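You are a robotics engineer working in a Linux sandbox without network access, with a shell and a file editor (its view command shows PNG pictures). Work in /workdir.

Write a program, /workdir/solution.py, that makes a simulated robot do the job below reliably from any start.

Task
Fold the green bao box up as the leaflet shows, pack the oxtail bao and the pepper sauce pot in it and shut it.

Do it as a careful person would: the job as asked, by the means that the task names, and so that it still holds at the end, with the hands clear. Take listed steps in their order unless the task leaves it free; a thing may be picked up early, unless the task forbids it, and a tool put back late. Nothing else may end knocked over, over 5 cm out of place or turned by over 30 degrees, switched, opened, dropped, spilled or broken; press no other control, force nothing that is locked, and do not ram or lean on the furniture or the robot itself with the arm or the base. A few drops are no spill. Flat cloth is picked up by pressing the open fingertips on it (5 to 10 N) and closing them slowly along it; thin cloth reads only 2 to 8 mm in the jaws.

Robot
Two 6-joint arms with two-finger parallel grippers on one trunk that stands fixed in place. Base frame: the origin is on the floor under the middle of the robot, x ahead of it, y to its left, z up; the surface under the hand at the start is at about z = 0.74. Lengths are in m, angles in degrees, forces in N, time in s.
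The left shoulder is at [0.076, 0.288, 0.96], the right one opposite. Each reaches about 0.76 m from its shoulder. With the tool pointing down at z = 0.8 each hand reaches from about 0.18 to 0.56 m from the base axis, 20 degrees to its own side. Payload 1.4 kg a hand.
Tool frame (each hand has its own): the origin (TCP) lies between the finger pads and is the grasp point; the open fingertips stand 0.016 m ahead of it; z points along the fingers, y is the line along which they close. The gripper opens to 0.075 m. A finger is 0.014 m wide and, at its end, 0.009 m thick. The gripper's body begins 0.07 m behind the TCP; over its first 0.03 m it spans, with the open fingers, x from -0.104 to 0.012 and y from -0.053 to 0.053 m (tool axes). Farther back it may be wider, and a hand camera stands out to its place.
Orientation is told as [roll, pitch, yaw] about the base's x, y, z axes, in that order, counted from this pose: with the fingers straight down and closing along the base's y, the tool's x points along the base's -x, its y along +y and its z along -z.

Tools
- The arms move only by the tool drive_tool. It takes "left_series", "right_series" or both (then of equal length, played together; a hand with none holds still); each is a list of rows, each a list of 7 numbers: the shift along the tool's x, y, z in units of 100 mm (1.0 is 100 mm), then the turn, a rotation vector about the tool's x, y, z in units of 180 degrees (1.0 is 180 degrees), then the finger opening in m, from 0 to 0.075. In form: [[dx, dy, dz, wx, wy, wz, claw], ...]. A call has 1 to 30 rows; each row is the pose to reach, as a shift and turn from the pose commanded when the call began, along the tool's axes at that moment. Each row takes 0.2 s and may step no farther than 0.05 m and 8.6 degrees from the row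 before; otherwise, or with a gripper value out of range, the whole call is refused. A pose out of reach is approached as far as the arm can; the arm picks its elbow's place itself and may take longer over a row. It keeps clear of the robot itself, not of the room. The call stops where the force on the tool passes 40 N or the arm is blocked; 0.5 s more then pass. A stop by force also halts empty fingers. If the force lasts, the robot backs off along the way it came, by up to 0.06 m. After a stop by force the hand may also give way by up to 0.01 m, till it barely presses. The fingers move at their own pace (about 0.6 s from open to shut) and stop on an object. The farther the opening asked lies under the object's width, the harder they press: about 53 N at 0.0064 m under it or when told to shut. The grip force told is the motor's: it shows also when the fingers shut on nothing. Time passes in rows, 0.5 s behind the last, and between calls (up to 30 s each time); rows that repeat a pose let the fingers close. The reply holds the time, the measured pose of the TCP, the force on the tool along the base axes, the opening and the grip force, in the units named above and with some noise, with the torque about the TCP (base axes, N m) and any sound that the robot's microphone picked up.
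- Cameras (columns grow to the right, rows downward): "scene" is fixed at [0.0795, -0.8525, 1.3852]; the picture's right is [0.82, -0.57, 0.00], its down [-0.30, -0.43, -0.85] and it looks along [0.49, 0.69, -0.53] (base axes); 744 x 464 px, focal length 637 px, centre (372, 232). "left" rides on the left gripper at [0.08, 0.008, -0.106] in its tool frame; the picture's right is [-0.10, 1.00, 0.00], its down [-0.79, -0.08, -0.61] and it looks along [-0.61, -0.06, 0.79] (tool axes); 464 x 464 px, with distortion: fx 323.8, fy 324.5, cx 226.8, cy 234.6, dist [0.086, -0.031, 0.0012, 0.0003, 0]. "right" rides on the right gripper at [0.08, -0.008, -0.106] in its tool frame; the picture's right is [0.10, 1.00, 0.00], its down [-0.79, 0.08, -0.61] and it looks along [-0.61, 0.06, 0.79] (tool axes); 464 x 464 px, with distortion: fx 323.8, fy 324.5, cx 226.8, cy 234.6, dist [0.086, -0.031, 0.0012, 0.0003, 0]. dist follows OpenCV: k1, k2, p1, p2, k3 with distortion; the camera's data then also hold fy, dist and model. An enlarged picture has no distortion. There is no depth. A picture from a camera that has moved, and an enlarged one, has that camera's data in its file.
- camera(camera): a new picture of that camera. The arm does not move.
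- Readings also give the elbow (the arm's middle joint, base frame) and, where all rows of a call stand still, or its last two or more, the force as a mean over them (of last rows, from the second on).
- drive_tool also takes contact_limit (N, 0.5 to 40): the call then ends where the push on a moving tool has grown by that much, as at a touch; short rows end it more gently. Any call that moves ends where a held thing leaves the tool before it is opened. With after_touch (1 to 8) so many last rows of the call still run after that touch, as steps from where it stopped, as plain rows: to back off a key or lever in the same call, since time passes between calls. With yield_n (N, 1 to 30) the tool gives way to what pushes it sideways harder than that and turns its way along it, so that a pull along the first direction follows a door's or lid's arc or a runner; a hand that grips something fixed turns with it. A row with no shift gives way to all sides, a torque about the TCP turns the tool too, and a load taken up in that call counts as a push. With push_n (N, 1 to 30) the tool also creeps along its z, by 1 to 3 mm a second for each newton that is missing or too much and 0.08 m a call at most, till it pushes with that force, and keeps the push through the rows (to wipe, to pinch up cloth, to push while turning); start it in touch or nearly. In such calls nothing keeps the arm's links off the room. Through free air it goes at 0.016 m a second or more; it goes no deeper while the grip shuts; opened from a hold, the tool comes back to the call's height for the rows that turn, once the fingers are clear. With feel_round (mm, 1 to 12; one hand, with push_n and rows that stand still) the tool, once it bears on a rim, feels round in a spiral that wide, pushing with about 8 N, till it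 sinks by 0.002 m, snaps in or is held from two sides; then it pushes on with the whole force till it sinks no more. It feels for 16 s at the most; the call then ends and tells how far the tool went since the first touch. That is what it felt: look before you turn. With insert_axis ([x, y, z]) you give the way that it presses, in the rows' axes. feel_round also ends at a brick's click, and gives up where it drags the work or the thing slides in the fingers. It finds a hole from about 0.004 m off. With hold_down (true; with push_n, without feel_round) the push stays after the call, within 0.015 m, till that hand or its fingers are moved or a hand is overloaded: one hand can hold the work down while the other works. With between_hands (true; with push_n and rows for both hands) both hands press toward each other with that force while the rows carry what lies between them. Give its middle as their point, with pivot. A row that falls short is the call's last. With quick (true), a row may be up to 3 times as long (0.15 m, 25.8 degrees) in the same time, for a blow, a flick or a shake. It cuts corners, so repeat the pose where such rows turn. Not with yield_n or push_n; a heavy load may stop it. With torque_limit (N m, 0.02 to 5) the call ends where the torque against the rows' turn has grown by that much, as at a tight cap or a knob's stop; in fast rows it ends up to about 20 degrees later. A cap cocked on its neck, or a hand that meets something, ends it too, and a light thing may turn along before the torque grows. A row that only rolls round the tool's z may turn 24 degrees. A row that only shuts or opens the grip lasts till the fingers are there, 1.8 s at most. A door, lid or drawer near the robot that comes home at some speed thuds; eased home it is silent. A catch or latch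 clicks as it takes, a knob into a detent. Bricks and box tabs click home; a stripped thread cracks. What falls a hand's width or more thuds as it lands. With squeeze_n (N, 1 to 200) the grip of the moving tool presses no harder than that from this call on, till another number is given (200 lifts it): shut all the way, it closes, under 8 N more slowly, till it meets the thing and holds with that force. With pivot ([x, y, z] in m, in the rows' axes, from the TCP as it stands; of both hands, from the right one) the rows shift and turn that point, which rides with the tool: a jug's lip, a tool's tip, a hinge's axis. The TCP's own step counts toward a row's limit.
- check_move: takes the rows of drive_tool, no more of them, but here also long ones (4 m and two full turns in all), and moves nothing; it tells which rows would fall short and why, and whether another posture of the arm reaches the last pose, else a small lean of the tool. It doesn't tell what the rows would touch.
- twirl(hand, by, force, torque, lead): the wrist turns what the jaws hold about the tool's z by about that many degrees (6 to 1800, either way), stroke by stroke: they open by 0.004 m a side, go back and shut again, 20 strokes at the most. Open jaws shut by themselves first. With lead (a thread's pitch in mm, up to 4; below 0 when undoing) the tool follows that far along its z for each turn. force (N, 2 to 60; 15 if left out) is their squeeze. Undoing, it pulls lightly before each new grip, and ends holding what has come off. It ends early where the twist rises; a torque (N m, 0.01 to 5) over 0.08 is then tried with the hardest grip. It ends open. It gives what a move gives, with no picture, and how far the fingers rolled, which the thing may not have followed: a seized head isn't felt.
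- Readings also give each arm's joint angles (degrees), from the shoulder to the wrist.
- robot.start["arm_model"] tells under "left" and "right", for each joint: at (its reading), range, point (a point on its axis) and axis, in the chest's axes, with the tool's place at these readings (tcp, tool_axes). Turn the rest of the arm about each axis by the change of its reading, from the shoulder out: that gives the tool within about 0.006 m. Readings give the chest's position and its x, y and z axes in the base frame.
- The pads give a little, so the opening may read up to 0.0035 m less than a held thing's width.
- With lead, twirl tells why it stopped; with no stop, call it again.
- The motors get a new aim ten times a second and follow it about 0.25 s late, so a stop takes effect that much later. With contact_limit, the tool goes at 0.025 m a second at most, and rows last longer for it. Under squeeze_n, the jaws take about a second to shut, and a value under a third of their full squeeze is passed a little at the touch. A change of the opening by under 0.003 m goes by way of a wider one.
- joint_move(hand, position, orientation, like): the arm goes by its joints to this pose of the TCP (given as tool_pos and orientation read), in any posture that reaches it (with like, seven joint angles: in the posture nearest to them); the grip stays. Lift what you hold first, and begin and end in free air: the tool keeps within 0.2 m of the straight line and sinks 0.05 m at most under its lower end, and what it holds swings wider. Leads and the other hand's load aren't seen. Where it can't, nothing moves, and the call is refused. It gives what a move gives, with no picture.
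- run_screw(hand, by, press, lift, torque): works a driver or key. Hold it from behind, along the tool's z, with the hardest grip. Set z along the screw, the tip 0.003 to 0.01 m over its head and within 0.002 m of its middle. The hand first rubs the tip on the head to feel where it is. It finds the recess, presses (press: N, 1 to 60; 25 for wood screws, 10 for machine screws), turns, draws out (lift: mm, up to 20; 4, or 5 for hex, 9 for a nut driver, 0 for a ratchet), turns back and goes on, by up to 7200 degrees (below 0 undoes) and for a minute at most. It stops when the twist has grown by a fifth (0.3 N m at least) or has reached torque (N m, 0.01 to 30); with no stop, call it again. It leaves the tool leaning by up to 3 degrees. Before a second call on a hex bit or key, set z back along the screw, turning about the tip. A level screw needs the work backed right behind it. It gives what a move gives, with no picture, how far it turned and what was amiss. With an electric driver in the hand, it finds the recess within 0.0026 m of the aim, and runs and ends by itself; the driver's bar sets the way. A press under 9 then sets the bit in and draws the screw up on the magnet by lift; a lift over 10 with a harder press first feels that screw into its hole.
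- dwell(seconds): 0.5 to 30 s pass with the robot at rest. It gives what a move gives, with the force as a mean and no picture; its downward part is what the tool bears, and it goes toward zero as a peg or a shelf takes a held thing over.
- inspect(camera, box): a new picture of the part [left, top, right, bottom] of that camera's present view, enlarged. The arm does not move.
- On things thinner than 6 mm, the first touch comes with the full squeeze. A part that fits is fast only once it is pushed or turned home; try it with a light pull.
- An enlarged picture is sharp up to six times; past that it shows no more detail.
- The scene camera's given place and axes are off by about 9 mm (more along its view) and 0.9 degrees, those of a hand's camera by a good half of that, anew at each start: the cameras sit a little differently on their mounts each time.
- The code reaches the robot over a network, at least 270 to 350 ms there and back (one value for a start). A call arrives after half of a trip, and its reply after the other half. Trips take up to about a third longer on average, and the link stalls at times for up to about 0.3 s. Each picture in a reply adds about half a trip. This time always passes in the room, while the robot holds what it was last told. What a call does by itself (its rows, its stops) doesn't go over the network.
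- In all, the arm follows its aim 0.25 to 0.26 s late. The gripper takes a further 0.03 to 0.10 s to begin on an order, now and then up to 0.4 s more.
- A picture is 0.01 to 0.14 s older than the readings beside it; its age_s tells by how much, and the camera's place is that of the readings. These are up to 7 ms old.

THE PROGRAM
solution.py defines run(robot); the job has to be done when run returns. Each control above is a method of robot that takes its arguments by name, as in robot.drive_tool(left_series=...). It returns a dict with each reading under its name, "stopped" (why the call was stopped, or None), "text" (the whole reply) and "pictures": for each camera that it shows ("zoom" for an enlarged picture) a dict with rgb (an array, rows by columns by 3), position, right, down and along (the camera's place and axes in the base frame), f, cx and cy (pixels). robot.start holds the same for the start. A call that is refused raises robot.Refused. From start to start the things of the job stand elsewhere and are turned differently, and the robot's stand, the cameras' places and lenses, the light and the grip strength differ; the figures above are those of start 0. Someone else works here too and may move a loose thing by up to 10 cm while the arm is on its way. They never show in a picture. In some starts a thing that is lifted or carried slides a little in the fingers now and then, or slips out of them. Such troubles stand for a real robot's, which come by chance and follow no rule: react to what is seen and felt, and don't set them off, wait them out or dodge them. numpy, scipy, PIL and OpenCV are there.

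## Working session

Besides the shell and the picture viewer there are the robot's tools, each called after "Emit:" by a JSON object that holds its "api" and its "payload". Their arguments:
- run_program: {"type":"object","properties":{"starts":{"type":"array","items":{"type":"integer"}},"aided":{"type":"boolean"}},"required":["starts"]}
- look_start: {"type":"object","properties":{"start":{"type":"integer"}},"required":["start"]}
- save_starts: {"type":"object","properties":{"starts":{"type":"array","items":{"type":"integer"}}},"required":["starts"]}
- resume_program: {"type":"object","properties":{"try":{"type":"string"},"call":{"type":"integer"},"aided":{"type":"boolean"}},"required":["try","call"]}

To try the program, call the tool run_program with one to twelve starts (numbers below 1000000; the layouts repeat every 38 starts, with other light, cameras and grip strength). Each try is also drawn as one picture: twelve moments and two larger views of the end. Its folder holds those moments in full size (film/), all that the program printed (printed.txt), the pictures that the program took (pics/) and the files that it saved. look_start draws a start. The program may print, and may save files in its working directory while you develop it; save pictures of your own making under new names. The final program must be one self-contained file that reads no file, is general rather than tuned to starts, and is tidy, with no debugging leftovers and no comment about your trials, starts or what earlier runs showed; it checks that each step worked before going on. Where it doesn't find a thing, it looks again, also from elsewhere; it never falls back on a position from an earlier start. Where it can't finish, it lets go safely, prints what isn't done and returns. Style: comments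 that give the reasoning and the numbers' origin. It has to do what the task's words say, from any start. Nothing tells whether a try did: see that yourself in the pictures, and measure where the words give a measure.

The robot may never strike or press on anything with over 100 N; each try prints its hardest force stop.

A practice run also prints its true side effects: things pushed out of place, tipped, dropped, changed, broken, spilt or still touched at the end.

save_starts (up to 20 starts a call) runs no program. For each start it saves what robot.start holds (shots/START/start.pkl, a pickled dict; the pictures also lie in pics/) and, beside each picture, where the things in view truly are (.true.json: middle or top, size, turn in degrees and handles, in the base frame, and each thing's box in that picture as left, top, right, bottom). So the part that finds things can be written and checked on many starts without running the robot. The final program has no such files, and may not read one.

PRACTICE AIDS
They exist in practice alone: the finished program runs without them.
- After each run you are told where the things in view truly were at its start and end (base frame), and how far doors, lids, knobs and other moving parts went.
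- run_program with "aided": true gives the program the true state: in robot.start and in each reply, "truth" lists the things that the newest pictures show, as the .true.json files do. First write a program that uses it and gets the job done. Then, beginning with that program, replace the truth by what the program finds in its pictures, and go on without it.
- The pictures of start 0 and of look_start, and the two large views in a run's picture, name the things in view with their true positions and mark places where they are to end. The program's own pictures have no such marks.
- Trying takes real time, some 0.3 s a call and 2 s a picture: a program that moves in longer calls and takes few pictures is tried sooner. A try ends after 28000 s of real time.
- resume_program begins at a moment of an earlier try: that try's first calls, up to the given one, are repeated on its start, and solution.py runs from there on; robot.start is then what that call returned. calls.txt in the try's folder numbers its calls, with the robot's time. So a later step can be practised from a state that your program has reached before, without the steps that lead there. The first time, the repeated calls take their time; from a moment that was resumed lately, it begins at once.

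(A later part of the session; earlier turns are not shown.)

```bash
cd /workdir && cat new/d_arm.py new/e_hands.py new/g_track.py
```

```text
# ---------------------------------------------------------------- the arms

TIP, THICK, HALF = 0.016, 0.009, 0.007     # a fingertip: ahead of the TCP, its thickness, half its width
OPEN = 0.075
FULL = 200                                 # the squeeze_n that lifts the limit on the grip
STIFFNESS = np.array([80, 80, 80, 12, 12, 10.0])                # N m per radian, from pressing on the table
FRICTION = np.radians([0.17, 0.33, 0.30, 0.20, 0.25, 0.25])     # how far a moving joint trails in free air
BALL = 1.1 * np.r_[np.eye(3), -np.eye(3), corners(*[(-0.58, 0.58)] * 3)]


def read_pose(reply, side):
    R = Rotation.from_euler("xyz", reply[side + "_orientation"], degrees=True).as_matrix()
    return pose(R @ DOWN, reply[side + "_tool_pos"])


def row_to(T, grip, command):
    D = inv(command) @ T
    return np.r_[D[:3, 3] * 10, rotvec(D[:3, :3]) / np.pi, np.clip(grip, 0, OPEN)].tolist()


class Aim:
    """A true tool pose, with the opening and a force that the tool's point `at` is to exert there."""

    def __init__(self, target, grip=None, push=(0, 0, 0), at=(0, 0, TIP)):
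        self.target, self.grip, self.push, self.at = target, grip, np.array(push, float), at


class Arm:
    """One arm: its kinematics, and how its true pose differs from the pose that it reads."""

    def __init__(self, start, side):
        model = start["arm_model"][side]
        self.side, self.sign = side, 1 if side == "left" else -1
        self.used = [i for i, (low, high) in enumerate(model["range"]) if high > low]
        chest = pose(np.array(start["chest axes"], float).T, start["chest position"])
        self.zero = np.radians(model["at"])[self.used]
        self.limits = np.radians(model["range"])[self.used]
        self.points = apply(chest, np.array(model["point"])[self.used])
        self.axes = np.array([unit(chest[:3, :3] @ model["axis"][i]) for i in self.used])
        axes = Rotation.from_matrix(np.array(model["tool_axes"], float).T).as_matrix()
        self.tool = chest @ pose(axes, model["tcp"])
        self.mount = self.told_mount = inv(read_pose(start, side)) @ told_camera(start["pictures"][side])
        self.error = np.zeros((3, 6))      # of each joint: offset, give under load, play
        self.sag = np.zeros(6)             # what weight leaves between command and reading
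        self.way = np.zeros(6)             # the way that each joint last went, from -1 to 1
        self.update(start)
        self.command, self.grip = self.read, min(self.width, OPEN)
        self.lost = False                  # after a stop the command is only roughly known

    def update(self, reply):
        self.read = read_pose(reply, self.side)
        self.q = np.radians(reply[self.side + "_joint angles"])[self.used]
        self.width = reply[self.side + "_grip_width"]

    def forward(self, q):
        """The tool's pose, and each joint's point and axis, at joint angles q."""
        R, t = np.eye(3), np.zeros(3)
        points, axes = np.empty((6, 3)), np.empty((6, 3))
        for j, (p, a, angle) in enumerate(zip(self.points, self.axes, q - self.zero)):
            points[j], axes[j] = R @ p + t, R @ a
            R = R @ rot(a * angle)
            t = points[j] - R @ p
        return pose(R, t) @ self.tool, points, axes

    def inverse(self, target, q):
        q = np.array(q, float)
        for _ in range(40):
            T, points, axes = self.forward(q)
            miss = np.r_[target[:3, 3] - T[:3, 3], rotvec(target[:3, :3] @ T[:3, :3].T)]
            if np.abs(miss).max() < 1e-4:
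                break
            J = np.vstack([np.cross(axes, T[:3, 3] - points).T, axes.T])
            step = np.linalg.solve(J.T @ J + 1e-5 * np.eye(6), J.T @ miss)
            q += step * min(1.0, 0.4 / np.abs(step).max())
        return q

    def within_limits(self, q, at):
        """Joint angles near q that the arm can take: the point `at` stays, the tool leans instead."""
        low, high = (self.limits + np.radians([2.5, -2.5])).T
        target = self.forward(q)[0]
        for _ in range(8 if ((q < low) | (q > high)).any() else 0):
            q = np.clip(q, low, high)
            free = (q > low) & (q < high)
            T, points, axes = self.forward(q)
            miss = np.r_[apply(target, at) - apply(T, at), 0.02 * rotvec(target[:3, :3] @ T[:3, :3].T)]
            J = np.vstack([np.cross(axes, apply(T, at) - points).T, 0.02 * axes.T]) * free
            q = q + np.linalg.solve(J.T @ J + 1e-6 * np.eye(6), J.T @ miss)
        return q

    def margin(self, target):
        """How many degrees the tightest joint has left at this pose; below 0 it is out of reach."""
        q = self.inverse(target, self.zero)
        if gap(self.forward(q)[0], target)[0] > 0.001:
            return -90.0
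        return np.degrees(min((q - self.limits[:, 0]).min(), (self.limits[:, 1] - q).min()))

    def loads(self, q):
        """What each kind of joint error scales with: 1, gravity's torque, and its sign."""
        T, p, axes = self.forward(q)
        middles = np.array([p[1], (p[1] + p[2]) / 2, (p[2] + p[3]) / 2, (p[3] + p[4]) / 2, p[5],
                            apply(T, [-0.04, 0, -0.09])])
        weights = np.outer([0, 1.4, 1.0, 0.45, 0.4, 0.7], -9.81 * UP)      # rough masses of the links
        moments = np.cumsum(np.cross(middles, weights)[::-1], 0)[::-1]
        torque = ((moments - np.cross(p, np.cumsum(weights[::-1], 0)[::-1])) * axes).sum(1)
        return np.array([np.ones(6), torque / 5, np.tanh(torque / 0.1)])

    def correction(self, q):
        """The motion that takes the pose as read to the true pose."""
        return self.forward(q + (self.error * self.loads(q)).sum(0))[0] @ inv(self.forward(q)[0])

    @property
    def pose(self):
        return self.correction(self.q) @ self.read

    def hulls(self):
        """Convex parts that cover the fingers, the gripper, its motor and camera, and the links."""
        half = self.width / 2
        parts = [np.r_[corners((-HALF, HALF), (s * half, s * (half + THICK)), [TIP]),
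                       corners((-0.074, HALF), (s * half, s * (half + 0.022)), [-0.058])] for s in (1, -1)]
        parts += [corners((-0.104, 0.012), (-0.06, 0.06), (-0.09, -0.058)),
                  corners((-0.075, -0.013), (-0.031, 0.031), (-0.2, -0.09)),
                  corners((-0.02, 0.102), (-0.022, 0.022), (-0.128, -0.092))]
        T, joints = self.pose, self.forward(self.q)[1]
        chain = np.r_[joints[1:5], [apply(T, [-0.044, 0, -0.19])]]
        return [apply(T, part) for part in parts] + [
            np.r_[a + radius * BALL, b + radius * BALL]
            for a, b, radius in zip(chain, chain[1:], (0.05, 0.075, 0.05, 0.045))]

    def commands(self, aims):
        """The (pose, opening) to command for each aim: soft joints need a lead to move and to push."""
        q, last, grip, result = self.inverse(self.read, self.q), self.pose, self.grip, []
        for aim in aims:
            for share in (0.75, 1.0):
                before = q
                for _ in range(2):
                    q = self.inverse(inv(self.correction(q)) @ blend(last, aim.target, share), q)
                self.way = np.clip(self.way + (q - before) / FRICTION, -1, 1)
            q = self.within_limits(q, aim.at)
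            T, points, axes = self.forward(q)
            lead = np.cross(axes, apply(T, aim.at) - points) @ aim.push / STIFFNESS
            last, grip = aim.target, grip if aim.grip is None else aim.grip
            led = np.clip(q + lead + self.sag + self.way * FRICTION, *(self.limits + np.radians([1, -1])).T)
            result.append((self.forward(led)[0], grip))
        return result


class Rig:
    """Both arms, moved by true poses in the base frame, and what is known of the box."""

    def __init__(self, robot):
        self.robot = robot
        self.left, self.right = self.arms = [Arm(robot.start, side) for side in SIDES]
        self.scene_fix = np.eye(4)         # the motion that takes the scene camera as told to its true pose
        self.box = self.place = None       # where the box is, and where it belongs for the present step
        self.folds = dict.fromkeys(CREASES, 0.0)       # the creases' angles as the steps expect them
        self.seen = dict(self.folds)                   # and as they were last seen
        self.heard = ""

    def other(self, arm):
        return self.right if arm is self.left else self.left

    def note(self, reply):
        self.heard += str(reply.get("heard", ""))
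        for arm in self.arms:
            arm.update(reply)
        return reply

    def play(self, paths, step=0.03, hold=0, carrying=False, **options):
        """Run {arm: [(commanded pose, opening), ...]} in rows of `step` and 8 degrees at the most."""
        rows = [{arm: (arm.command, arm.grip) for arm in paths}]
        for k in range(max(map(len, paths.values()))):
            last, aims = rows[-1], {arm: path[min(k, len(path) - 1)] for arm, path in paths.items()}
            spans = [np.array(gap(last[arm][0], aims[arm][0])) / [step, 8] for arm in paths]
            count = max(1, int(np.ceil(np.max(spans) - 1e-6)))
            rows += [{arm: (blend(last[arm][0], T, s), last[arm][1] + s * (grip - last[arm][1]))
                      for arm, (T, grip) in aims.items()} for s in np.arange(1, count + 1) / count]
        rows = rows[1:] + rows[-1:] * hold
        while rows:
            series = {arm.side + "_series": [row_to(*row[arm], arm.command) for row in rows[:30]] for arm in paths}
            reply = self.note(self.robot.drive_tool(**series, **options))
            short = [float(metres) for metres in re.findall(r"short by ([0-9.]+) m", reply["text"])]
            why = reply["stopped"] or ("a pose was out of reach" if max(short, default=0) > 0.012 else "")
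            played = min(30, len(rows))
            if why:
                played = 1 + int(np.argmin([sum(gap(row[arm][0], arm.read)[0] for arm in paths)
                                            for row in rows[:30]]))
            for arm in paths:
                arm.command, arm.grip = rows[played - 1][arm]
                arm.lost |= bool(why or short)
            rows = rows[played:]
            # Card that slides out from between the fingers ends a call too, and is no reason to stop.
            if why and (carrying or "left the tool" not in why):
                for arm in paths:
                    arm.command = arm.read
                raise Stopped(why)

    def move(self, paths, **options):
        """Like play, with a true pose or an Aim, or a list of them, for each arm."""
        paths = {arm: path if isinstance(path, list) else [path] for arm, path in paths.items()}
        self.play({arm: arm.commands([p if isinstance(p, Aim) else Aim(p) for p in path])
                   for arm, path in paths.items()}, **options)

    def settle(self, paths, **options):
        """Move through free air, and learn from what the soft joints left short."""
        self.move(paths, hold=1, **options)
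        for arm, path in paths.items():
            rest = arm.inverse(arm.read, arm.q) + arm.way * FRICTION
            if arm.lost:
                arm.command, arm.lost = arm.forward(rest + arm.sag)[0], False
                self.move({arm: path[-1] if isinstance(path, list) else path}, hold=1)
            else:
                arm.sag += 0.3 * (np.clip(arm.inverse(arm.command, arm.q) - rest, -0.012, 0.012) - arm.sag)

    def reaches(self, arm, poses):
        """Whether the robot itself leaves room for the hand to go through these poses."""
        rows = [row_to(inv(arm.correction(arm.q)) @ T, OPEN, arm.command) for T in poses]
        return "fall short" not in self.robot.check_move(**{arm.side + "_series": rows})["text"]

    def hulls(self):
        return self.left.hulls() + self.right.hulls()

    def look(self, arm, play=0.005):
        """The view of a hand's camera."""
        picture = self.note(self.robot.camera(camera=arm.side))["pictures"][arm.side]
        return View(picture, arm.pose @ arm.mount, self.hulls(), play)

    def look_down(self, points=None):
        """The scene camera's view, enlarged on these points if they are given and in it."""
        whole = self.robot.start["pictures"]["scene"]
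        if points is not None:
            Q = apply(inv(self.scene_fix @ told_camera(whole)), points)
            uv = Q[:, :2] / Q[:, 2:] * whole["f"] + [whole["cx"], whole["cy"]]
            low, high = (np.clip(v, 0, whole["rgb"].shape[1::-1]) for v in (uv.min(0) - 25, uv.max(0) + 25))
        if points is None or (high - low).min() < 60:
            picture = self.robot.camera(camera="scene")["pictures"]["scene"]
        else:
            picture = self.robot.inspect(camera="scene", box=np.r_[low, high].round().tolist())["pictures"]["zoom"]
        return View(picture, self.scene_fix @ told_camera(picture), self.hulls(), 0.0007)
# ---------------------------------------------------------------- hand poses
# A hand's angles are (yaw, pitch, roll) as the right hand has them; the left one mirrors them. A pitch
# below 0 leans the hand toward its camera, which keeps the gripper's body off what lies ahead of it.

def hand_axes(arm, yaw, pitch, roll, lean=0.0):
    return ry(-lean) @ rz(-arm.sign * yaw) @ ry(pitch) @ rx(-arm.sign * roll) @ DOWN


def hand_at(arm, tip, angles):
    """The tool pose that puts the middle between the fingertips on a point."""
    R = hand_axes(arm, *angles)
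    return pose(R, np.asarray(tip, float) - TIP * R[:, 2])


def touch(rig, arm, point, toward, angles, push=(0, 0, 0), width=0.0, finger=0):
    """The aim that puts a fingertip's foremost corner, seen along `toward`, on a point of the box's frame."""
    R = hand_axes(arm, *angles)
    middle = np.array([0, finger * (width + THICK) / 2, TIP])
    half = np.array([HALF, THICK / 2 if finger else THICK + width / 2, 0])
    at = middle + half * np.clip(R.T @ toward / 0.15, -1, 1)
    return Aim(rig.box @ pose(R, point - R @ at), width, rig.box[:3, :3] @ push, at)


def press(rig, arm, folds, name, point, angles, force=0.0, **more):
    """The aim that pushes on a point of a panel's outer face while the creases have these angles."""
    frame = panel_frames(folds)[name]
    more.setdefault("push", force * frame[:3, 2])
    return touch(rig, arm, apply(frame, [*point, -CARD / 2]), frame[:3, 2], angles, **more)


def moved(rig, arm, aim, x, outward, z):
    """An aim shifted along the box's axes, without its push."""
    return Aim(pose(None, rig.box[:3, :3] @ [x, arm.sign * outward, z]) @ aim.target, aim.grip)


def beside(arm):
    """From here a hand reaches all its work in a straight line, and sees the box between its fingers."""
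    return hand_at(arm, (0.39, arm.sign * 0.22, TABLE + 0.17), (90, -28, 0))


def is_home(arm):
    return gap(arm.pose, beside(arm))[0] < 0.015


def home(rig, *arms):
    away = [arm for arm in arms or rig.arms if not is_home(arm) or arm.grip < OPEN]
    if away:
        rig.settle({arm: [beside(arm)] + [Aim(beside(arm), OPEN)] * 2 for arm in away},
                   step=0.045, squeeze_n=FULL)


def retreat(rig):
    """After a stop: take the load off, let go, and draw each hand back along its fingers and up."""
    for arm in rig.arms:
        if not is_home(arm):
            T, grip = arm.pose, min(arm.width + 0.015, OPEN)
            back = pose(None, 0.02 * UP - 0.06 * T[:3, 2]) @ T
            high = pose(None, max(TABLE + 0.12 - back[2, 3], 0) * UP) @ back
            rig.move({arm: [Aim(T), Aim(T, grip), Aim(T), Aim(T), back, high]}, step=0.02, squeeze_n=FULL)
    home(rig)
def track(views, box, seen, expected):
    return box, dict(expected)


def see(rig):
    """Fit the box's pose and creases to fresh pictures from both hands and the scene camera."""
    frames = panel_frames(rig.folds)
    points = apply(rig.box, np.vstack([apply(frames[name], PANELS[name][3]) for name in NAMES]))
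    views = [rig.look(arm, 0.003 if is_home(arm) else 0.02) for arm in rig.arms] + [rig.look_down(points)]
    rig.box, rig.folds = track(views, rig.box, rig.seen, rig.folds)
    rig.seen = dict(rig.folds)
```

```bash
cd /workdir && cat new/f_survey.py new/h_place.py new/m_run.py dev/*.py
```

```text
# ---------------------------------------------------------------- calibration on the flat blank

# Fingertip places round the blank's middle (x, outward, height) and angles, like those of the work.
SURVEY = [(-0.03, 0.10, 0.12, 0, 0, 15), (-0.03, 0.06, 0.11, 50, 0, 0), (-0.01, 0.07, 0.09, 90, -15, -10),
          (0.03, 0.05, 0.10, 90, -20, 25), (-0.03, 0.0, 0.10, 40, -15, 25), (-0.03, 0.02, 0.10, 0, -25, 0),
          (0.01, 0.02, 0.12, 0, -5, 40), (-0.03, 0.10, 0.10, -45, 0, 0), (0.03, 0.10, 0.08, 0, 10, 20)]
FLAT_CORNERS = corners((-0.125, 0.295), (-0.23, 0.23), [0])


def aside(arm):
    return hand_at(arm, (0.28, arm.sign * 0.42, TABLE + 0.19), (20, -10, 15))


def find_tip(light, guess):
    """The pixel of a fingertip's end, in a picture in which the finger is the darkest thing."""
    x0, y0 = np.round(guess).astype(int) - 36
    patch = cv2.resize(light[y0:y0 + 72, x0:x0 + 72], None, fx=4, fy=4, interpolation=cv2.INTER_CUBIC)
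    level = 0.5 * (np.percentile(patch, 4) + np.percentile(patch[:100], 20))
    labels = cv2.connectedComponents((patch < level).astype(np.uint8))[1]
    foot = labels[-1][labels[-1] > 0]
    if not len(foot):
        return np.full(2, np.nan)
    rows, columns = np.nonzero(labels == np.bincount(foot).argmax())
    top = rows.min()
    if top == 0:
        return np.full(2, np.nan)
    return np.array([x0 + (columns[np.abs(rows - top - 10) <= 4].mean() + 0.5) / 4, y0 + top / 4]) - 0.5


class Shot:
    """A hand's picture of the flat blank: the camera's pose in the blank's frame, and the arm's readings."""

    def __init__(self, arm, view, box, weight):
        self.arm, self.view, self.camera, self.weight = arm, view, inv(box) @ view.camera, weight
        self.q, self.width, self.loads = arm.q, arm.width, arm.loads(arm.q)
        self.tool = inv(arm.forward(arm.q)[0]) @ arm.read


def calibrate(rig, surveys):
    """Fit the joints' errors, the cameras' mounts and the blank's places to [(blank's pose, shots), ...].

    Gives the last place of the blank and the share of its shots that the fit explains.
    """
    fingers = []
    for arm in rig.arms:
        own = [shot for _, shots in surveys for shot in shots if shot.arm is arm]
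        if len(own) > 4:       # the fingers stand still in the pictures while all else moves
            ends = corners([0.006], np.array([-1, 1]) * (own[-1].width / 2 + 0.001), [0.0142])
            light = np.median([shot.view.light for shot in own], 0).astype(np.float32)
            tips = [find_tip(light, guess) for guess in own[0].view.pixels(ends, arm.told_mount)]
            fingers.append((arm, own[0].view, ends, np.array(tips)))
    # How far each unknown may be off: the mount, then each joint's offset, give and play.
    spread = np.r_[[0.005] * 3, [0.01] * 3, np.radians([0.7, 0.7, 0.7, 2, 1, 2]),
                   np.radians([1e-3, 0.3, 1, 1, 1, 1e-3]), np.radians([1e-3, 0.3, 0.1, 0.25, 0.25, 0.25])]
    spread = np.r_[spread, spread, [0.02, 0.02, 0.05] * len(surveys)]

    def unpack(x):
        for arm, own in zip(rig.arms, x[:48].reshape(2, -1)):
            arm.mount, arm.error = arm.told_mount @ pose(rot(own[3:6]), own[:3]), own[6:].reshape(3, 6)
        return [lying(box[0, 3] + dx, box[1, 3] + dy, heading(box) + np.degrees(turn))
                for (box, _), (dx, dy, turn) in zip(surveys, x[48:].reshape(-1, 3))]

    def misses(x):
        places, result = unpack(x), [x / spread]
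        for arm, view, ends, tips in fingers:
            result.append(np.nan_to_num(view.pixels(ends, arm.mount) - tips).ravel() / 0.4)
        for place, (_, shots) in zip(places, surveys):
            for shot in shots:
                T = shot.arm.forward(shot.q + (shot.arm.error * shot.loads).sum(0))[0] @ shot.tool
                shown = place @ shot.camera @ inv(shot.arm.mount)
                result.append(shot.weight * np.r_[(shown[:3, 3] - T[:3, 3]) / 0.0007,
                                                  rotvec(shown[:3, :3] @ T[:3, :3].T) / 0.003])
        return np.concatenate(result)

    fit = least_squares(misses, np.zeros(len(spread)), x_scale=spread, loss="soft_l1", f_scale=2, max_nfev=12)
    last = fit.fun[-6 * len(surveys[-1][1]):].reshape(-1, 6)
    return unpack(fit.x)[-1], np.mean(np.abs(last).max(1) < 6)


def align(view, box, turns):
    """Set a view's camera to the pose from which it sees the flat blank at `box`; tells whether that fits."""
    view.camera = box @ inv(find_blank(view, turns)[0]) @ view.camera
    return fit_camera(view, box, 25) > 120        # of some 450 points on the outline


def locate_blank(rig):
    """The flat blank's pose to a few centimetres, from the scene camera or else from a hand's."""
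    for arm in [None] + rig.arms:
        if arm:
            rig.settle({arm: hand_at(arm, (0.31, arm.sign * 0.06, TABLE + 0.24), (0, 12, 0))}, step=0.045)
        box, share = find_blank(rig.look(arm) if arm else rig.look_down(), range(-180, 180, 4))
        if arm:
            rig.settle({arm: aside(arm)}, step=0.045)
        if share > 0.45:
            return box
    raise Failure("the flat blank was not found")


def survey_shots(rig, arm, box, first):
    """One hand's shots of the flat blank. The first time, a shot from high up gives a rough calibration."""
    shots, middle = [], np.r_[max(box[0, 3], 0.36), box[1:3, 3]]
    poses = [(hand_at(arm, middle + [x, arm.sign * y, z], angles), 1) for x, y, z, *angles in SURVEY]
    if first:
        high = hand_at(arm, np.maximum(middle + [-0.1, arm.sign * 0.06, 0.22], [0.3, -1, 0]), (0, 12, 0))
        rig.settle({arm: high}, step=0.045)
        view = rig.look(arm)
        if align(view, box, heading(box) + np.arange(-12, 13, 3)):
            shots.append(Shot(arm, view, box, 1))
            box = calibrate(rig, [(box, shots)])[0]
    else:
        poses.append((beside(arm), 2))       # the box is looked at from there
    for target, weight in poses:
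        if arm.margin(target) > 4:
            rig.settle({arm: target}, step=0.045)
            view = rig.look(arm)
            if fit_camera(view, box, 45 if first else 25) > 60:
                shots.append(Shot(arm, view, box, weight))
    rig.settle({arm: aside(arm)}, step=0.045)
    return shots


def survey(rig, earlier=()):
    """Calibrate both arms and the scene camera on the flat blank, which must lie still meanwhile."""
    rig.settle({arm: Aim(aside(arm), OPEN) for arm in rig.arms}, step=0.045, squeeze_n=FULL)
    for _ in range(3):
        box = locate_blank(rig)

        def scene_in_blank():
            view = rig.look_down(apply(box, FLAT_CORNERS))
            told = inv(rig.scene_fix) @ view.camera
            fits = align(view, box, heading(box) + np.arange(-12, 13, 3))
            return inv(box) @ view.camera @ inv(told) if fits else None

        before = scene_in_blank()
        shots = [survey_shots(rig, arm, box, not earlier) for arm in rig.arms]
        after = scene_in_blank()
        shifted = before is not None and (after is None or gap(inv(before), inv(after))[0] > 0.004)
        if shifted or min(map(len, shots)) < 5:
            continue
        rig.box, explained = calibrate(rig, [*earlier, (box, shots[0] + shots[1])])
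        if explained > 0.8:
            if after is not None:
                rig.scene_fix = rig.box @ after
            return [*earlier, (rig.box, shots[0] + shots[1])]
    raise Failure("the arms could not be calibrated on the blank")
# ---------------------------------------------------------------- doing, checking and repeating

# The back wall is folded with the lid turned to the left, clear of the leaflet and in the left wrist's
# range. All else is done square to the robot, as near as the trunk lets a leaning hand come.
BACK_PLACE, MAIN_PLACE = lying(0.378, 0.015, 15), lying(0.405, 0, 0)


def attempt(rig, step, *arguments):
    """Run a step, bring both hands home however it ends, and look at the result."""
    try:
        step(rig, *arguments)
        home(rig)
    except Stopped:
        retreat(rig)
    see(rig)


def in_place(rig, slack=1.0):
    dx, dy = rig.box[:2, 3] - rig.place[:2, 3]
    return max(abs(dx) / 0.008, abs(dy) / 0.015, abs(heading(rig.box) - heading(rig.place)) / 3) < slack


def bring_to_place(rig, slack=1.0):
    for _ in range(8):
        if in_place(rig, slack):
            return
        flaps_flat = max(rig.folds[side + " outer"] + rig.folds[side + " inner"] for side in SIDES) < 25
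        attempt(rig, drag if flaps_flat else slide)
        slack = min(slack, 1.3)
    if not in_place(rig, 2):
        raise Failure("the box could not be moved to where the hands reach it")


def repeat(rig, what, done, step, *arguments, tries=4):
    """Attempt a step until a look shows it done; the box is put back first if it has strayed."""
    for _ in range(tries):
        if not done():
            bring_to_place(rig, 2)
            attempt(rig, step, *arguments)
    if not done():
        raise Failure(what)


# ---------------------------------------------------------------- moving the box

def next_stroke(rig):
    """Where one drag is to bring the blank. The leaflet stands at the far right, so a lid that points
    to the right is swung round farther to the left."""
    turn, goal = heading(rig.box), rig.place
    if turn < -8 and rig.folds["back"] < 20:
        goal = lying(0.36, 0.12, min(turn + (30 if rig.box[1, 3] > 0.07 else 10), 10))
    return lying(*goal[:2, 3], turn + np.clip(heading(goal) - turn, -30, 30))


def finger_spot(rig, arm, goal):
    """The point of the flat card, farthest to the hand's side, that stays over the table and in reach."""
    flat = [number for number, name in enumerate(NAMES)
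            if rig.folds["back"] + rig.folds["left wing"] < 10 or name.endswith(("inner", "top", "outer"))]
    cells = np.argwhere(~grown(~np.isin(RASTER, flat), 22)[::5, ::5])
    spots = np.c_[cells * 0.005 - 0.32, np.zeros(len(cells))]
    ends = np.array([apply(T, spots) for T in (rig.box, goal)])
    stretch = np.linalg.norm((ends - arm.points[1])[..., :2], axis=2).max(0)
    awkward = np.maximum(0.33 - ends[..., 0].min(0), 0) + np.maximum(stretch - 0.44, 0)
    return spots[np.argmax(arm.sign * ends[..., 1].mean(0) - 10 * awkward - 0.1 * np.abs(spots[:, 0]))]


def drag(rig, force=9):
    """Slide the blank under a fingertip of each hand; one alone could not turn it."""
    goal = blend(rig.box, next_stroke(rig), 1.25)       # the card creeps back under the fingers
    spots = {arm: finger_spot(rig, arm, goal) for arm in rig.arms}

    def aim(arm, point, height=0.0, push=(0, 0, 0)):
        return Aim(hand_at(arm, point + height * UP, (0, -5, 5)), 0.0, push)

    def tips():
        return {arm: np.r_[apply(arm.pose, [0, 0, TIP])[:2], rig.box[2, 3]] for arm in spots}

    here = {arm: apply(rig.box, spot) for arm, spot in spots.items()}
    rig.settle({arm: [aim(arm, p, 0.1), aim(arm, p, 0.012)] for arm, p in here.items()}, squeeze_n=FULL)
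    rig.move({arm: [aim(arm, p), aim(arm, p, 0, -force * UP)] for arm, p in here.items()}, step=0.008, hold=1)
    ends = {arm: apply(goal @ inv(rig.box), p) for arm, p in tips().items()}
    for friction in (0.5, 0.55, 0.65, 0.75):
        here = tips()
        way = {arm: np.linalg.norm(ends[arm] - p) for arm, p in here.items()}
        if max(way.values()) < 0.006:
            break
        push = {arm: force * (friction * (ends[arm] - p) / max(way[arm], 0.006) - UP) for arm, p in here.items()}
        rig.move({arm: [aim(arm, p, 0, push[arm]), aim(arm, ends[arm], 0, push[arm])] for arm, p in here.items()},
                 step=0.01, hold=1)
    rig.box = blend(rig.box, goal, 0.8)
    rig.move({arm: [aim(arm, p, 0, -2 * UP), aim(arm, p, 0.012), aim(arm, p, 0.1)] for arm, p in tips().items()})


def on_front_wall(rig, arm, angle, grip, back=0.0, force=0, y=0.063):
    """The aim that has the front wall's upper part between the fingers, drawn back along them."""
    spot = apply(panel_frames({"front": angle})["front"], [-0.111, arm.sign * y, 0])
    R = ry(angle - 90) @ hand_axes(arm, 90, -37, 0)
    return Aim(rig.box @ pose(R, spot - back * R[:, 2]), grip, -force * UP, (0, 0, 0))


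def grip_front(rig, arm, force, y=0.063):
    angle = rig.folds["front"]
    rig.settle({arm: [on_front_wall(rig, arm, angle, 0.035, back, y=y) for back in (0.09, 0.045)]}, squeeze_n=FULL)
    rig.move({arm: on_front_wall(rig, arm, angle, 0.035, y=y)}, step=0.015)
    rig.move({arm: on_front_wall(rig, arm, angle, 0.0, y=y)}, hold=3)
    check_pinch(arm)
    rig.move({arm: on_front_wall(rig, arm, angle, 0.0, 0, force, y)}, step=0.012)


def release_front(rig, arm, angle, y=0.063):
    rig.move({arm: [on_front_wall(rig, arm, angle, grip, back, y=y)
                    for grip, back in [(0, 0)] + [(0.035, 0)] * 3 + [(0.035, 0.09)]]})


def check_pinch(arm):
    if arm.width < 0.0005:       # card reads about 1.1 mm, empty fingers 0.2 at the most
        raise Stopped("the fingers missed the card")


def slide(rig):
    """Slide the standing box by its front wall."""
    arm = rig.right if rig.box[1, 3] < 0.03 else rig.left
    grip_front(rig, arm, 1, 0.045)
    rig.box = rig.place
    rig.move({arm: on_front_wall(rig, arm, rig.folds["front"], 0.0, 0, 1, 0.045)}, step=0.008, hold=2)
    release_front(rig, arm, rig.folds["front"], 0.045)
# ---------------------------------------------------------------- the job

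def prepare(rig, items):
    """Calibrate roughly, clear the table, lay the blank ready, and calibrate again where the work is."""
    surveys = survey(rig)
    home(rig)
    for item in items:
        park(rig, item)
    home(rig)
    see(rig)
    rig.place = BACK_PLACE
    bring_to_place(rig)
    survey(rig, surveys)
    home(rig)


def fold_back_wall(rig, items):
    see(rig)
    repeat(rig, "the back wall could not be lifted",
           lambda: rig.folds["back"] > 35 and rig.folds["left wing"] < 15, raise_back, tries=6)
    repeat(rig, "the back wall does not stand", lambda: rig.folds["back"] > 77, overfold_back)


def fold_front_wall(rig, items):
    rig.place = MAIN_PLACE
    bring_to_place(rig)
    repeat(rig, "the front wall does not stand", lambda: rig.folds["front"] > 78, overfold_front, tries=6)


def fold_all_ears(rig, items):
    for arm in (rig.right, rig.left):
        repeat(rig, f"the {arm.side} ears are not in",
               lambda: min(rig.folds[f"{arm.side} {wall} ear"] for wall in ("back", "front")) >= EAR_IN,
               fold_ears, arm, tries=3)


def fold_sides(rig, items):
    for arm in rig.arms:
        repeat(rig, f"the {arm.side} side wall is not locked",
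               lambda: rig.folds[arm.side + " outer"] > 80, fold_side, arm)


def pack_items(rig, items):
    for item in items:
        bring_to_place(rig, 2)
        pack(rig, item)
        see(rig)


def fold_wings(rig, items):
    for arm in rig.arms:
        repeat(rig, f"the lid's {arm.side} wing is not in",
               lambda: rig.folds[arm.side + " wing"] >= WING_IN and rig.folds["tuck"] >= TUCK_BENT,
               fold_lid_flaps, arm, tries=3)


def close_box(rig, items):
    repeat(rig, "the lid does not stay shut", lambda: rig.folds["back"] + rig.folds["lid"] > 172, shut_lid)


STAGES = [("get ready", prepare), ("fold the back wall up", fold_back_wall),
          ("fold the front wall up", fold_front_wall), ("fold the ears in", fold_all_ears),
          ("fold and lock the side walls", fold_sides), ("pack the bao and the pot", pack_items),
          ("fold the lid's wings and tuck", fold_wings), ("shut the lid", close_box)]


def things_to_pack(rig):
    return [Item("bao", rig.left, 0.053, (0.040, 0.023), 0.034, (2, 1, -1), (0.40, 0.50), (0.0, 0.031)),
            Item("sauce pot", rig.right, 0.050, (0.018, 0.018), 0.033, (1, -0.5, -0.5), (0.37, -0.41), (0.0, -0.046))]


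def run(robot):
    rig = Rig(robot)
    items = things_to_pack(rig)
    for number, (_, stage) in enumerate(STAGES):
        try:
            stage(rig, items)
        except (Failure, robot.Refused) as failure:
            print(f"Stopped: {failure}. Not done: {'; '.join(name for name, _ in STAGES[number:])}.")
            try:
                retreat(rig)
            except (Failure, robot.Refused):
                print("The hands could not be drawn clear.")
            return
    print("The box is folded, packed and shut.")
LAST_STAGE = 0
import pickle, time, sys, os, glob
_LOG, _SUM = open('log.txt', 'w'), open('sum.txt', 'w')
_T0 = time.time()
def _fmt(a): return ' '.join(str(np.round(x, 4).tolist() if isinstance(x, np.ndarray) else round(float(x), 3) if isinstance(x, (float, np.floating)) else x) for x in a)
def L(*a): print(_fmt(a), file=_LOG, flush=True)
def S(*a): L('==', *a); print('#%d' % _SPY[0].n, _fmt(a), file=_SUM, flush=True)
_SPY = [None]; USE_TRUTH = set(); KEEP = True
def _name(n):
    n = n.replace('green bao box', '').strip(); n = {'front wall': 'front', 'back wall': 'back'}.get(n, n)
    for a, b in ((' outer wall', ' outer'), (' inner wall', ' inner'), (' wall top', ' top'), (' lid wing', ' wing')): n = n.replace(a, b)
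    return 'tuck' if 'tuck' in n else n
def _truth(r): return {_name(t['name']): t for t in r.get('truth', [])}
_REF = {'': ('centre', (0, 0)), 'front': ('pivot', (-56, 0)), 'back': ('pivot', (56, 0)), 'left outer': ('pivot', (0, 90.7)), 'right outer': ('pivot', (0, -90.7))}
def _true_box(t):
    A = np.array([p for n, (k, p) in _REF.items() if n in t]) / 1000; B = np.array([t[n][k][:2] for n, (k, p) in _REF.items() if n in t])
    if len(A) < 3: return lying(*t['']['centre'][:2], t['']['yaw'] + 90) if '' in t else None
    a, b = A - A.mean(0), B - B.mean(0); h = np.degrees(np.arctan2((a[:, 0] * b[:, 1] - a[:, 1] * b[:, 0]).sum(), (a * b).sum()))
    return lying(*(B.mean(0) - rz(h)[:2, :2] @ A.mean(0)), h)
def short(n): return ''.join(w[0] for w in n.split()) if n not in ('lid', 'tuck', 'back', 'front') else n
def angles(f, old=None): return ' '.join('%s=%.0f' % (short(n), f[n]) for n in CREASES if n in f and abs(f[n] - (old or {}).get(n, 0)) > 1.9)
def xyh(T): return '(%.0f,%.0f,%.1f)' % (T[0, 3] * 1000, T[1, 3] * 1000, heading(T))
_STD = set(['stopped', 'text', 'time', 'chest position', 'chest axes', 'truth', 'pictures'] + [s + k for s in ('left', 'right') for k in ('_tool_pos', '_orientation', '_force', '_mean force', '_wrist_torque', '_grip_width', '_finger_force', '_joint angles', '_elbow', " joints allow a turn about the tool's z of")])
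def _where():
    f = sys._getframe(2); out = []
    while f:
        if f.f_code.co_name not in ('play', 'move', 'settle', 'call', '<module>', 'run', 'attempt', 'repeat', '<lambda>', 'wrapped'): out.append('%s:%d' % (f.f_code.co_name, f.f_lineno))
        f = f.f_back
    return out[0]
class Spy:
    def __init__(self, robot):
        self.r = robot; self.start = robot.start; self.Refused = robot.Refused; self.n = 0; self.known = {}; self.when = {}; self.rig = None
        self.gauge = np.eye(4); self.shown = {}; self.tb = None; self.shown_box = np.eye(4); self.time = 0; self.spots = {}; self.take(robot.start); _SPY[0] = self
    def take(self, r):
        t = _truth(r); self.known.update(t); self.when.update({n: self.n for n in t}); self.time = r.get('time', self.time)
        b = _true_box(t)
        if b is not None: self.tb = b
        for n, th in t.items():
            if n in ('oxtail bao', 'pepper sauce pot'):
                now = np.r_[th['centre'], th['tilt'] / 1000]
                if n not in self.spots or np.abs(now - self.spots[n]).max() > 0.006: L('      ', n, th['centre'], th['yaw'], th['tilt']); self.spots[n] = now
    def folds(self): return {n: t['now'] for n, t in self.known.items() if 'now' in t and n in CREASES}
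    def __getattr__(self, name):
        def call(**kw):
            r = getattr(self.r, name)(**kw); self.n += 1; self.take(r)
            extra = {k: v for k, v in r.items() if k not in _STD}
            if name == 'check_move': L('#%d' % self.n, 'check', r['text'][:150])
            if name == 'drive_tool':
                out = []
                for a in self.rig.arms:
                    if a.side + '_series' in kw:
                        a.update(r); B = self.gauge @ self.tb if self.tb is not None else self.rig.box if self.rig.box is not None else np.eye(4)
                        out += [a.side[0].upper(), np.round(apply(inv(B) @ a.pose, [0, 0, TIP]) * 1000).astype(int), 'F', np.round(B[:3, :3].T @ r[a.side + '_force']).astype(int), 'w%.1f' % (a.width * 1000)]
                f = self.folds(); out.append(angles(f, self.shown)); self.shown.update({n: v for n, v in f.items() if abs(v - self.shown.get(n, 0)) > 1.9})
                if self.tb is not None and (np.array(gap(self.tb, self.shown_box)) > (0.0015, 0.8)).any(): out.append('box' + xyh(self.tb)); self.shown_box = self.tb
                if '' in _truth(r) and self.known['']['tilt'] > 1: out.append('TILT %d' % self.known['']['tilt'])
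                L('#%d' % self.n, _where(), *out)
                if extra or r['stopped']: S('   ', _where(), r['stopped'], str(extra)[:200])
            return r
        return call
def png(name, view): cv2.imwrite('s_%03d_%s.png' % (_SPY[0].n, name), np.clip(view.rgb, 0, 255).astype(np.uint8)[..., ::-1])
_View = View.__init__
def _init(self, picture, camera, hulls=(), play=0.005): _View(self, picture, camera, hulls, play); self.raw = (picture, hulls)
View.__init__ = _init
def packed(v):
    p = dict(v.raw[0]); p['rgb'] = cv2.imencode('.png', np.ascontiguousarray(p['rgb']))[1]
    return p, v.camera, v.raw[1], v.play
_track = track
def track(views, box, seen, expected):
    spy = _SPY[0]; aided = spy.tb is not None
    d = dict(views=[packed(v) for v in views], box=box, seen=dict(seen), expected=dict(expected), step=getattr(spy, 'step', ''))
    if aided:
        fresh = {n: t for n, t in spy.known.items() if spy.when[n] > spy.n - len(views)}; tb = _true_box(fresh)
        tb = spy.gauge @ (spy.tb if tb is None else tb); tf = {**expected, **spy.folds()}
        d.update(true_box=tb, true_folds=tf, fresh=list(fresh))
    t0 = time.process_time(); got = _track(views, box, seen, expected); t0 = time.process_time() - t0; d['got'] = got
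    if KEEP: pickle.dump(d, open('see_%03d.pkl' % spy.n, 'wb'))
    if 'box' in USE_TRUTH: got = tb, tf
    note = ''
    if aided and 'box' not in USE_TRUTH:
        e = gap(got[0], tb); bad = ' '.join('%s:%.0f' % (short(n), tf[n]) for n in CREASES if n in fresh and abs(tf[n] - got[1][n]) > 3.5)
        note = '| err %.1f %.1f' % (e[0] * 1000, e[1]) + (' TRUE ' + bad if bad else '')
    S('  see', xyh(got[0]), angles(got[1], seen), note, *(['%.0fs' % t0] if t0 > 6 else []))
    return got
_find_item = find_item
def find_item(view, item, low, high):
    spy = _SPY[0]; got = _find_item(view, item, low, high); name = 'oxtail bao' if item.name == 'bao' else 'pepper sauce pot'; true = None
    if spy.when.get(name) == spy.n: t = spy.known[name]; true = spy.gauge @ pose(rz(t['yaw']), t['centre'][:2] + [TABLE])
    if KEEP: pickle.dump(dict(view=packed(view), item=item.name, low=low, high=high, true=true, z=spy.known.get(name, {}).get('centre')), open('item_%03d.pkl' % spy.n, 'wb'))
    (S if true is None or got[1] < 0.65 or gap(true, got[0])[0] > 0.005 else L)('  item', item.name, xyh(got[0]), got[1], 'true', xyh(true) if true is not None else None)
    if 'items' in USE_TRUTH: return (true, 1.0) if true is not None else (got[0], 0.0)
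    return got
_survey = survey
def survey(rig, earlier=()):
    r = _survey(rig, earlier); spy = _SPY[0]
    if spy.tb is not None: spy.gauge = rig.box @ inv(spy.tb)
    S('survey', len(r[-1][1]), xyh(rig.box), 'true', xyh(spy.tb) if spy.tb is not None else '', 'scene fix', np.round(gap(rig.scene_fix @ rig.box, rig.box), 3))
    return r
_ls = least_squares
def least_squares(f, x0, **kw):
    r = _ls(f, x0, **kw)
    if len(x0) > 50:
        e = r.fun[len(x0):]; L('   calib n', len(e), 'rms', np.sqrt(np.mean(e ** 2)), 'max', np.abs(e).max(), 'prior', np.abs(r.fun[:len(x0)]).max(), 'nfev', r.nfev)
        if len(e) > 100: S('   calib rms', np.sqrt(np.mean(e ** 2)), 'max', np.abs(e).max(), 'prior', np.abs(r.fun[:len(x0)]).max())
    return r
_fit_camera = fit_camera
def fit_camera(view, box, reach=45):
    c = view.camera; n = _fit_camera(view, box, reach); L('   fit_camera', n, np.round(gap(c, view.camera), 3)); return n
def checkpoint(rig):
    spy = _SPY[0]
    pickle.dump(dict(arms=[a.__dict__ for a in rig.arms], rig={k: getattr(rig, k) for k in ('scene_fix', 'box', 'place', 'folds', 'seen')}, n=spy.n, time=spy.time, gauge=spy.gauge, known=spy.known, stage=spy.stage, items=[i.place for i in spy.items]), open('state_%03d.pkl' % spy.n, 'wb'))
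_attempt = attempt
def attempt(rig, step, *arguments):
    spy = _SPY[0]; checkpoint(rig); spy.step = step.__name__ + ' ' + ' '.join(a.side for a in arguments if hasattr(a, 'side')); S(spy.step, 't=%.0f real=%.0f' % (spy.time, time.time() - _T0))
    _attempt(rig, step, *arguments)
_retreat = retreat
def retreat(rig):
    S('  RETREAT', repr(sys.exc_info()[1])[:120]); _retreat(rig)
def begin(robot):
    spy = Spy(robot)
    if robot.start.get('time', 0) > 0:
        folder = '/workdir/runs/' + open('/workdir/dev/resume.txt').read().split()[0]
        d = min((pickle.load(open(f, 'rb')) for f in glob.glob(folder + '/state_*.pkl')), key=lambda d: abs(d['time'] - robot.start['time']))
        spy.start = pickle.load(open(folder + '/start.pkl', 'rb')); rig = Rig(spy); spy.n = d['n']; spy.gauge = d['gauge']; spy.known = {**d['known'], **spy.known}; spy.when = dict.fromkeys(spy.known, 0)
        rig.__dict__.update(d['rig']); spy.items = things_to_pack(rig); spy.stage = d['stage']
        for i, p in zip(spy.items, d['items']): i.place = p
        for a, own in zip(rig.arms, d['arms']):
            a.__dict__.update(own); old = a.read; a.update(robot.start)
            if gap(old, a.read)[0] > 0.004: a.command = a.read @ inv(old) @ a.command; a.lost = True
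        spy.rig = rig; S('resumed', d['n'], d['time'], robot.start['time']); see(rig)
    else:
        spy.rig = rig = Rig(spy); spy.items = things_to_pack(rig); spy.stage = 0
    pickle.dump({k: v for k, v in spy.start.items()}, open('start.pkl', 'wb'))
    return spy, rig
LAST_STAGE = 99
def run(robot):
    spy, rig = begin(robot)
    try:
        for spy.stage in range(spy.stage, min(len(STAGES), LAST_STAGE + 1)):
            checkpoint(rig); S('STAGE', STAGES[spy.stage][0]); STAGES[spy.stage][1](rig, spy.items)
        S('DONE', 't=%.0f real=%.0f cpu=%.0f' % (spy.time, time.time() - _T0, time.process_time()))
    except (Failure, robot.Refused) as e:
        S('FAILED', repr(e), 't=%.0f real=%.0f' % (spy.time, time.time() - _T0))
        try: retreat(rig)
        except Failure as e: S('retreat failed', e)
    except Exception:
        import traceback; S('CRASH', traceback.format_exc()[-900:])
USE_TRUTH.update(['box','items'])
```

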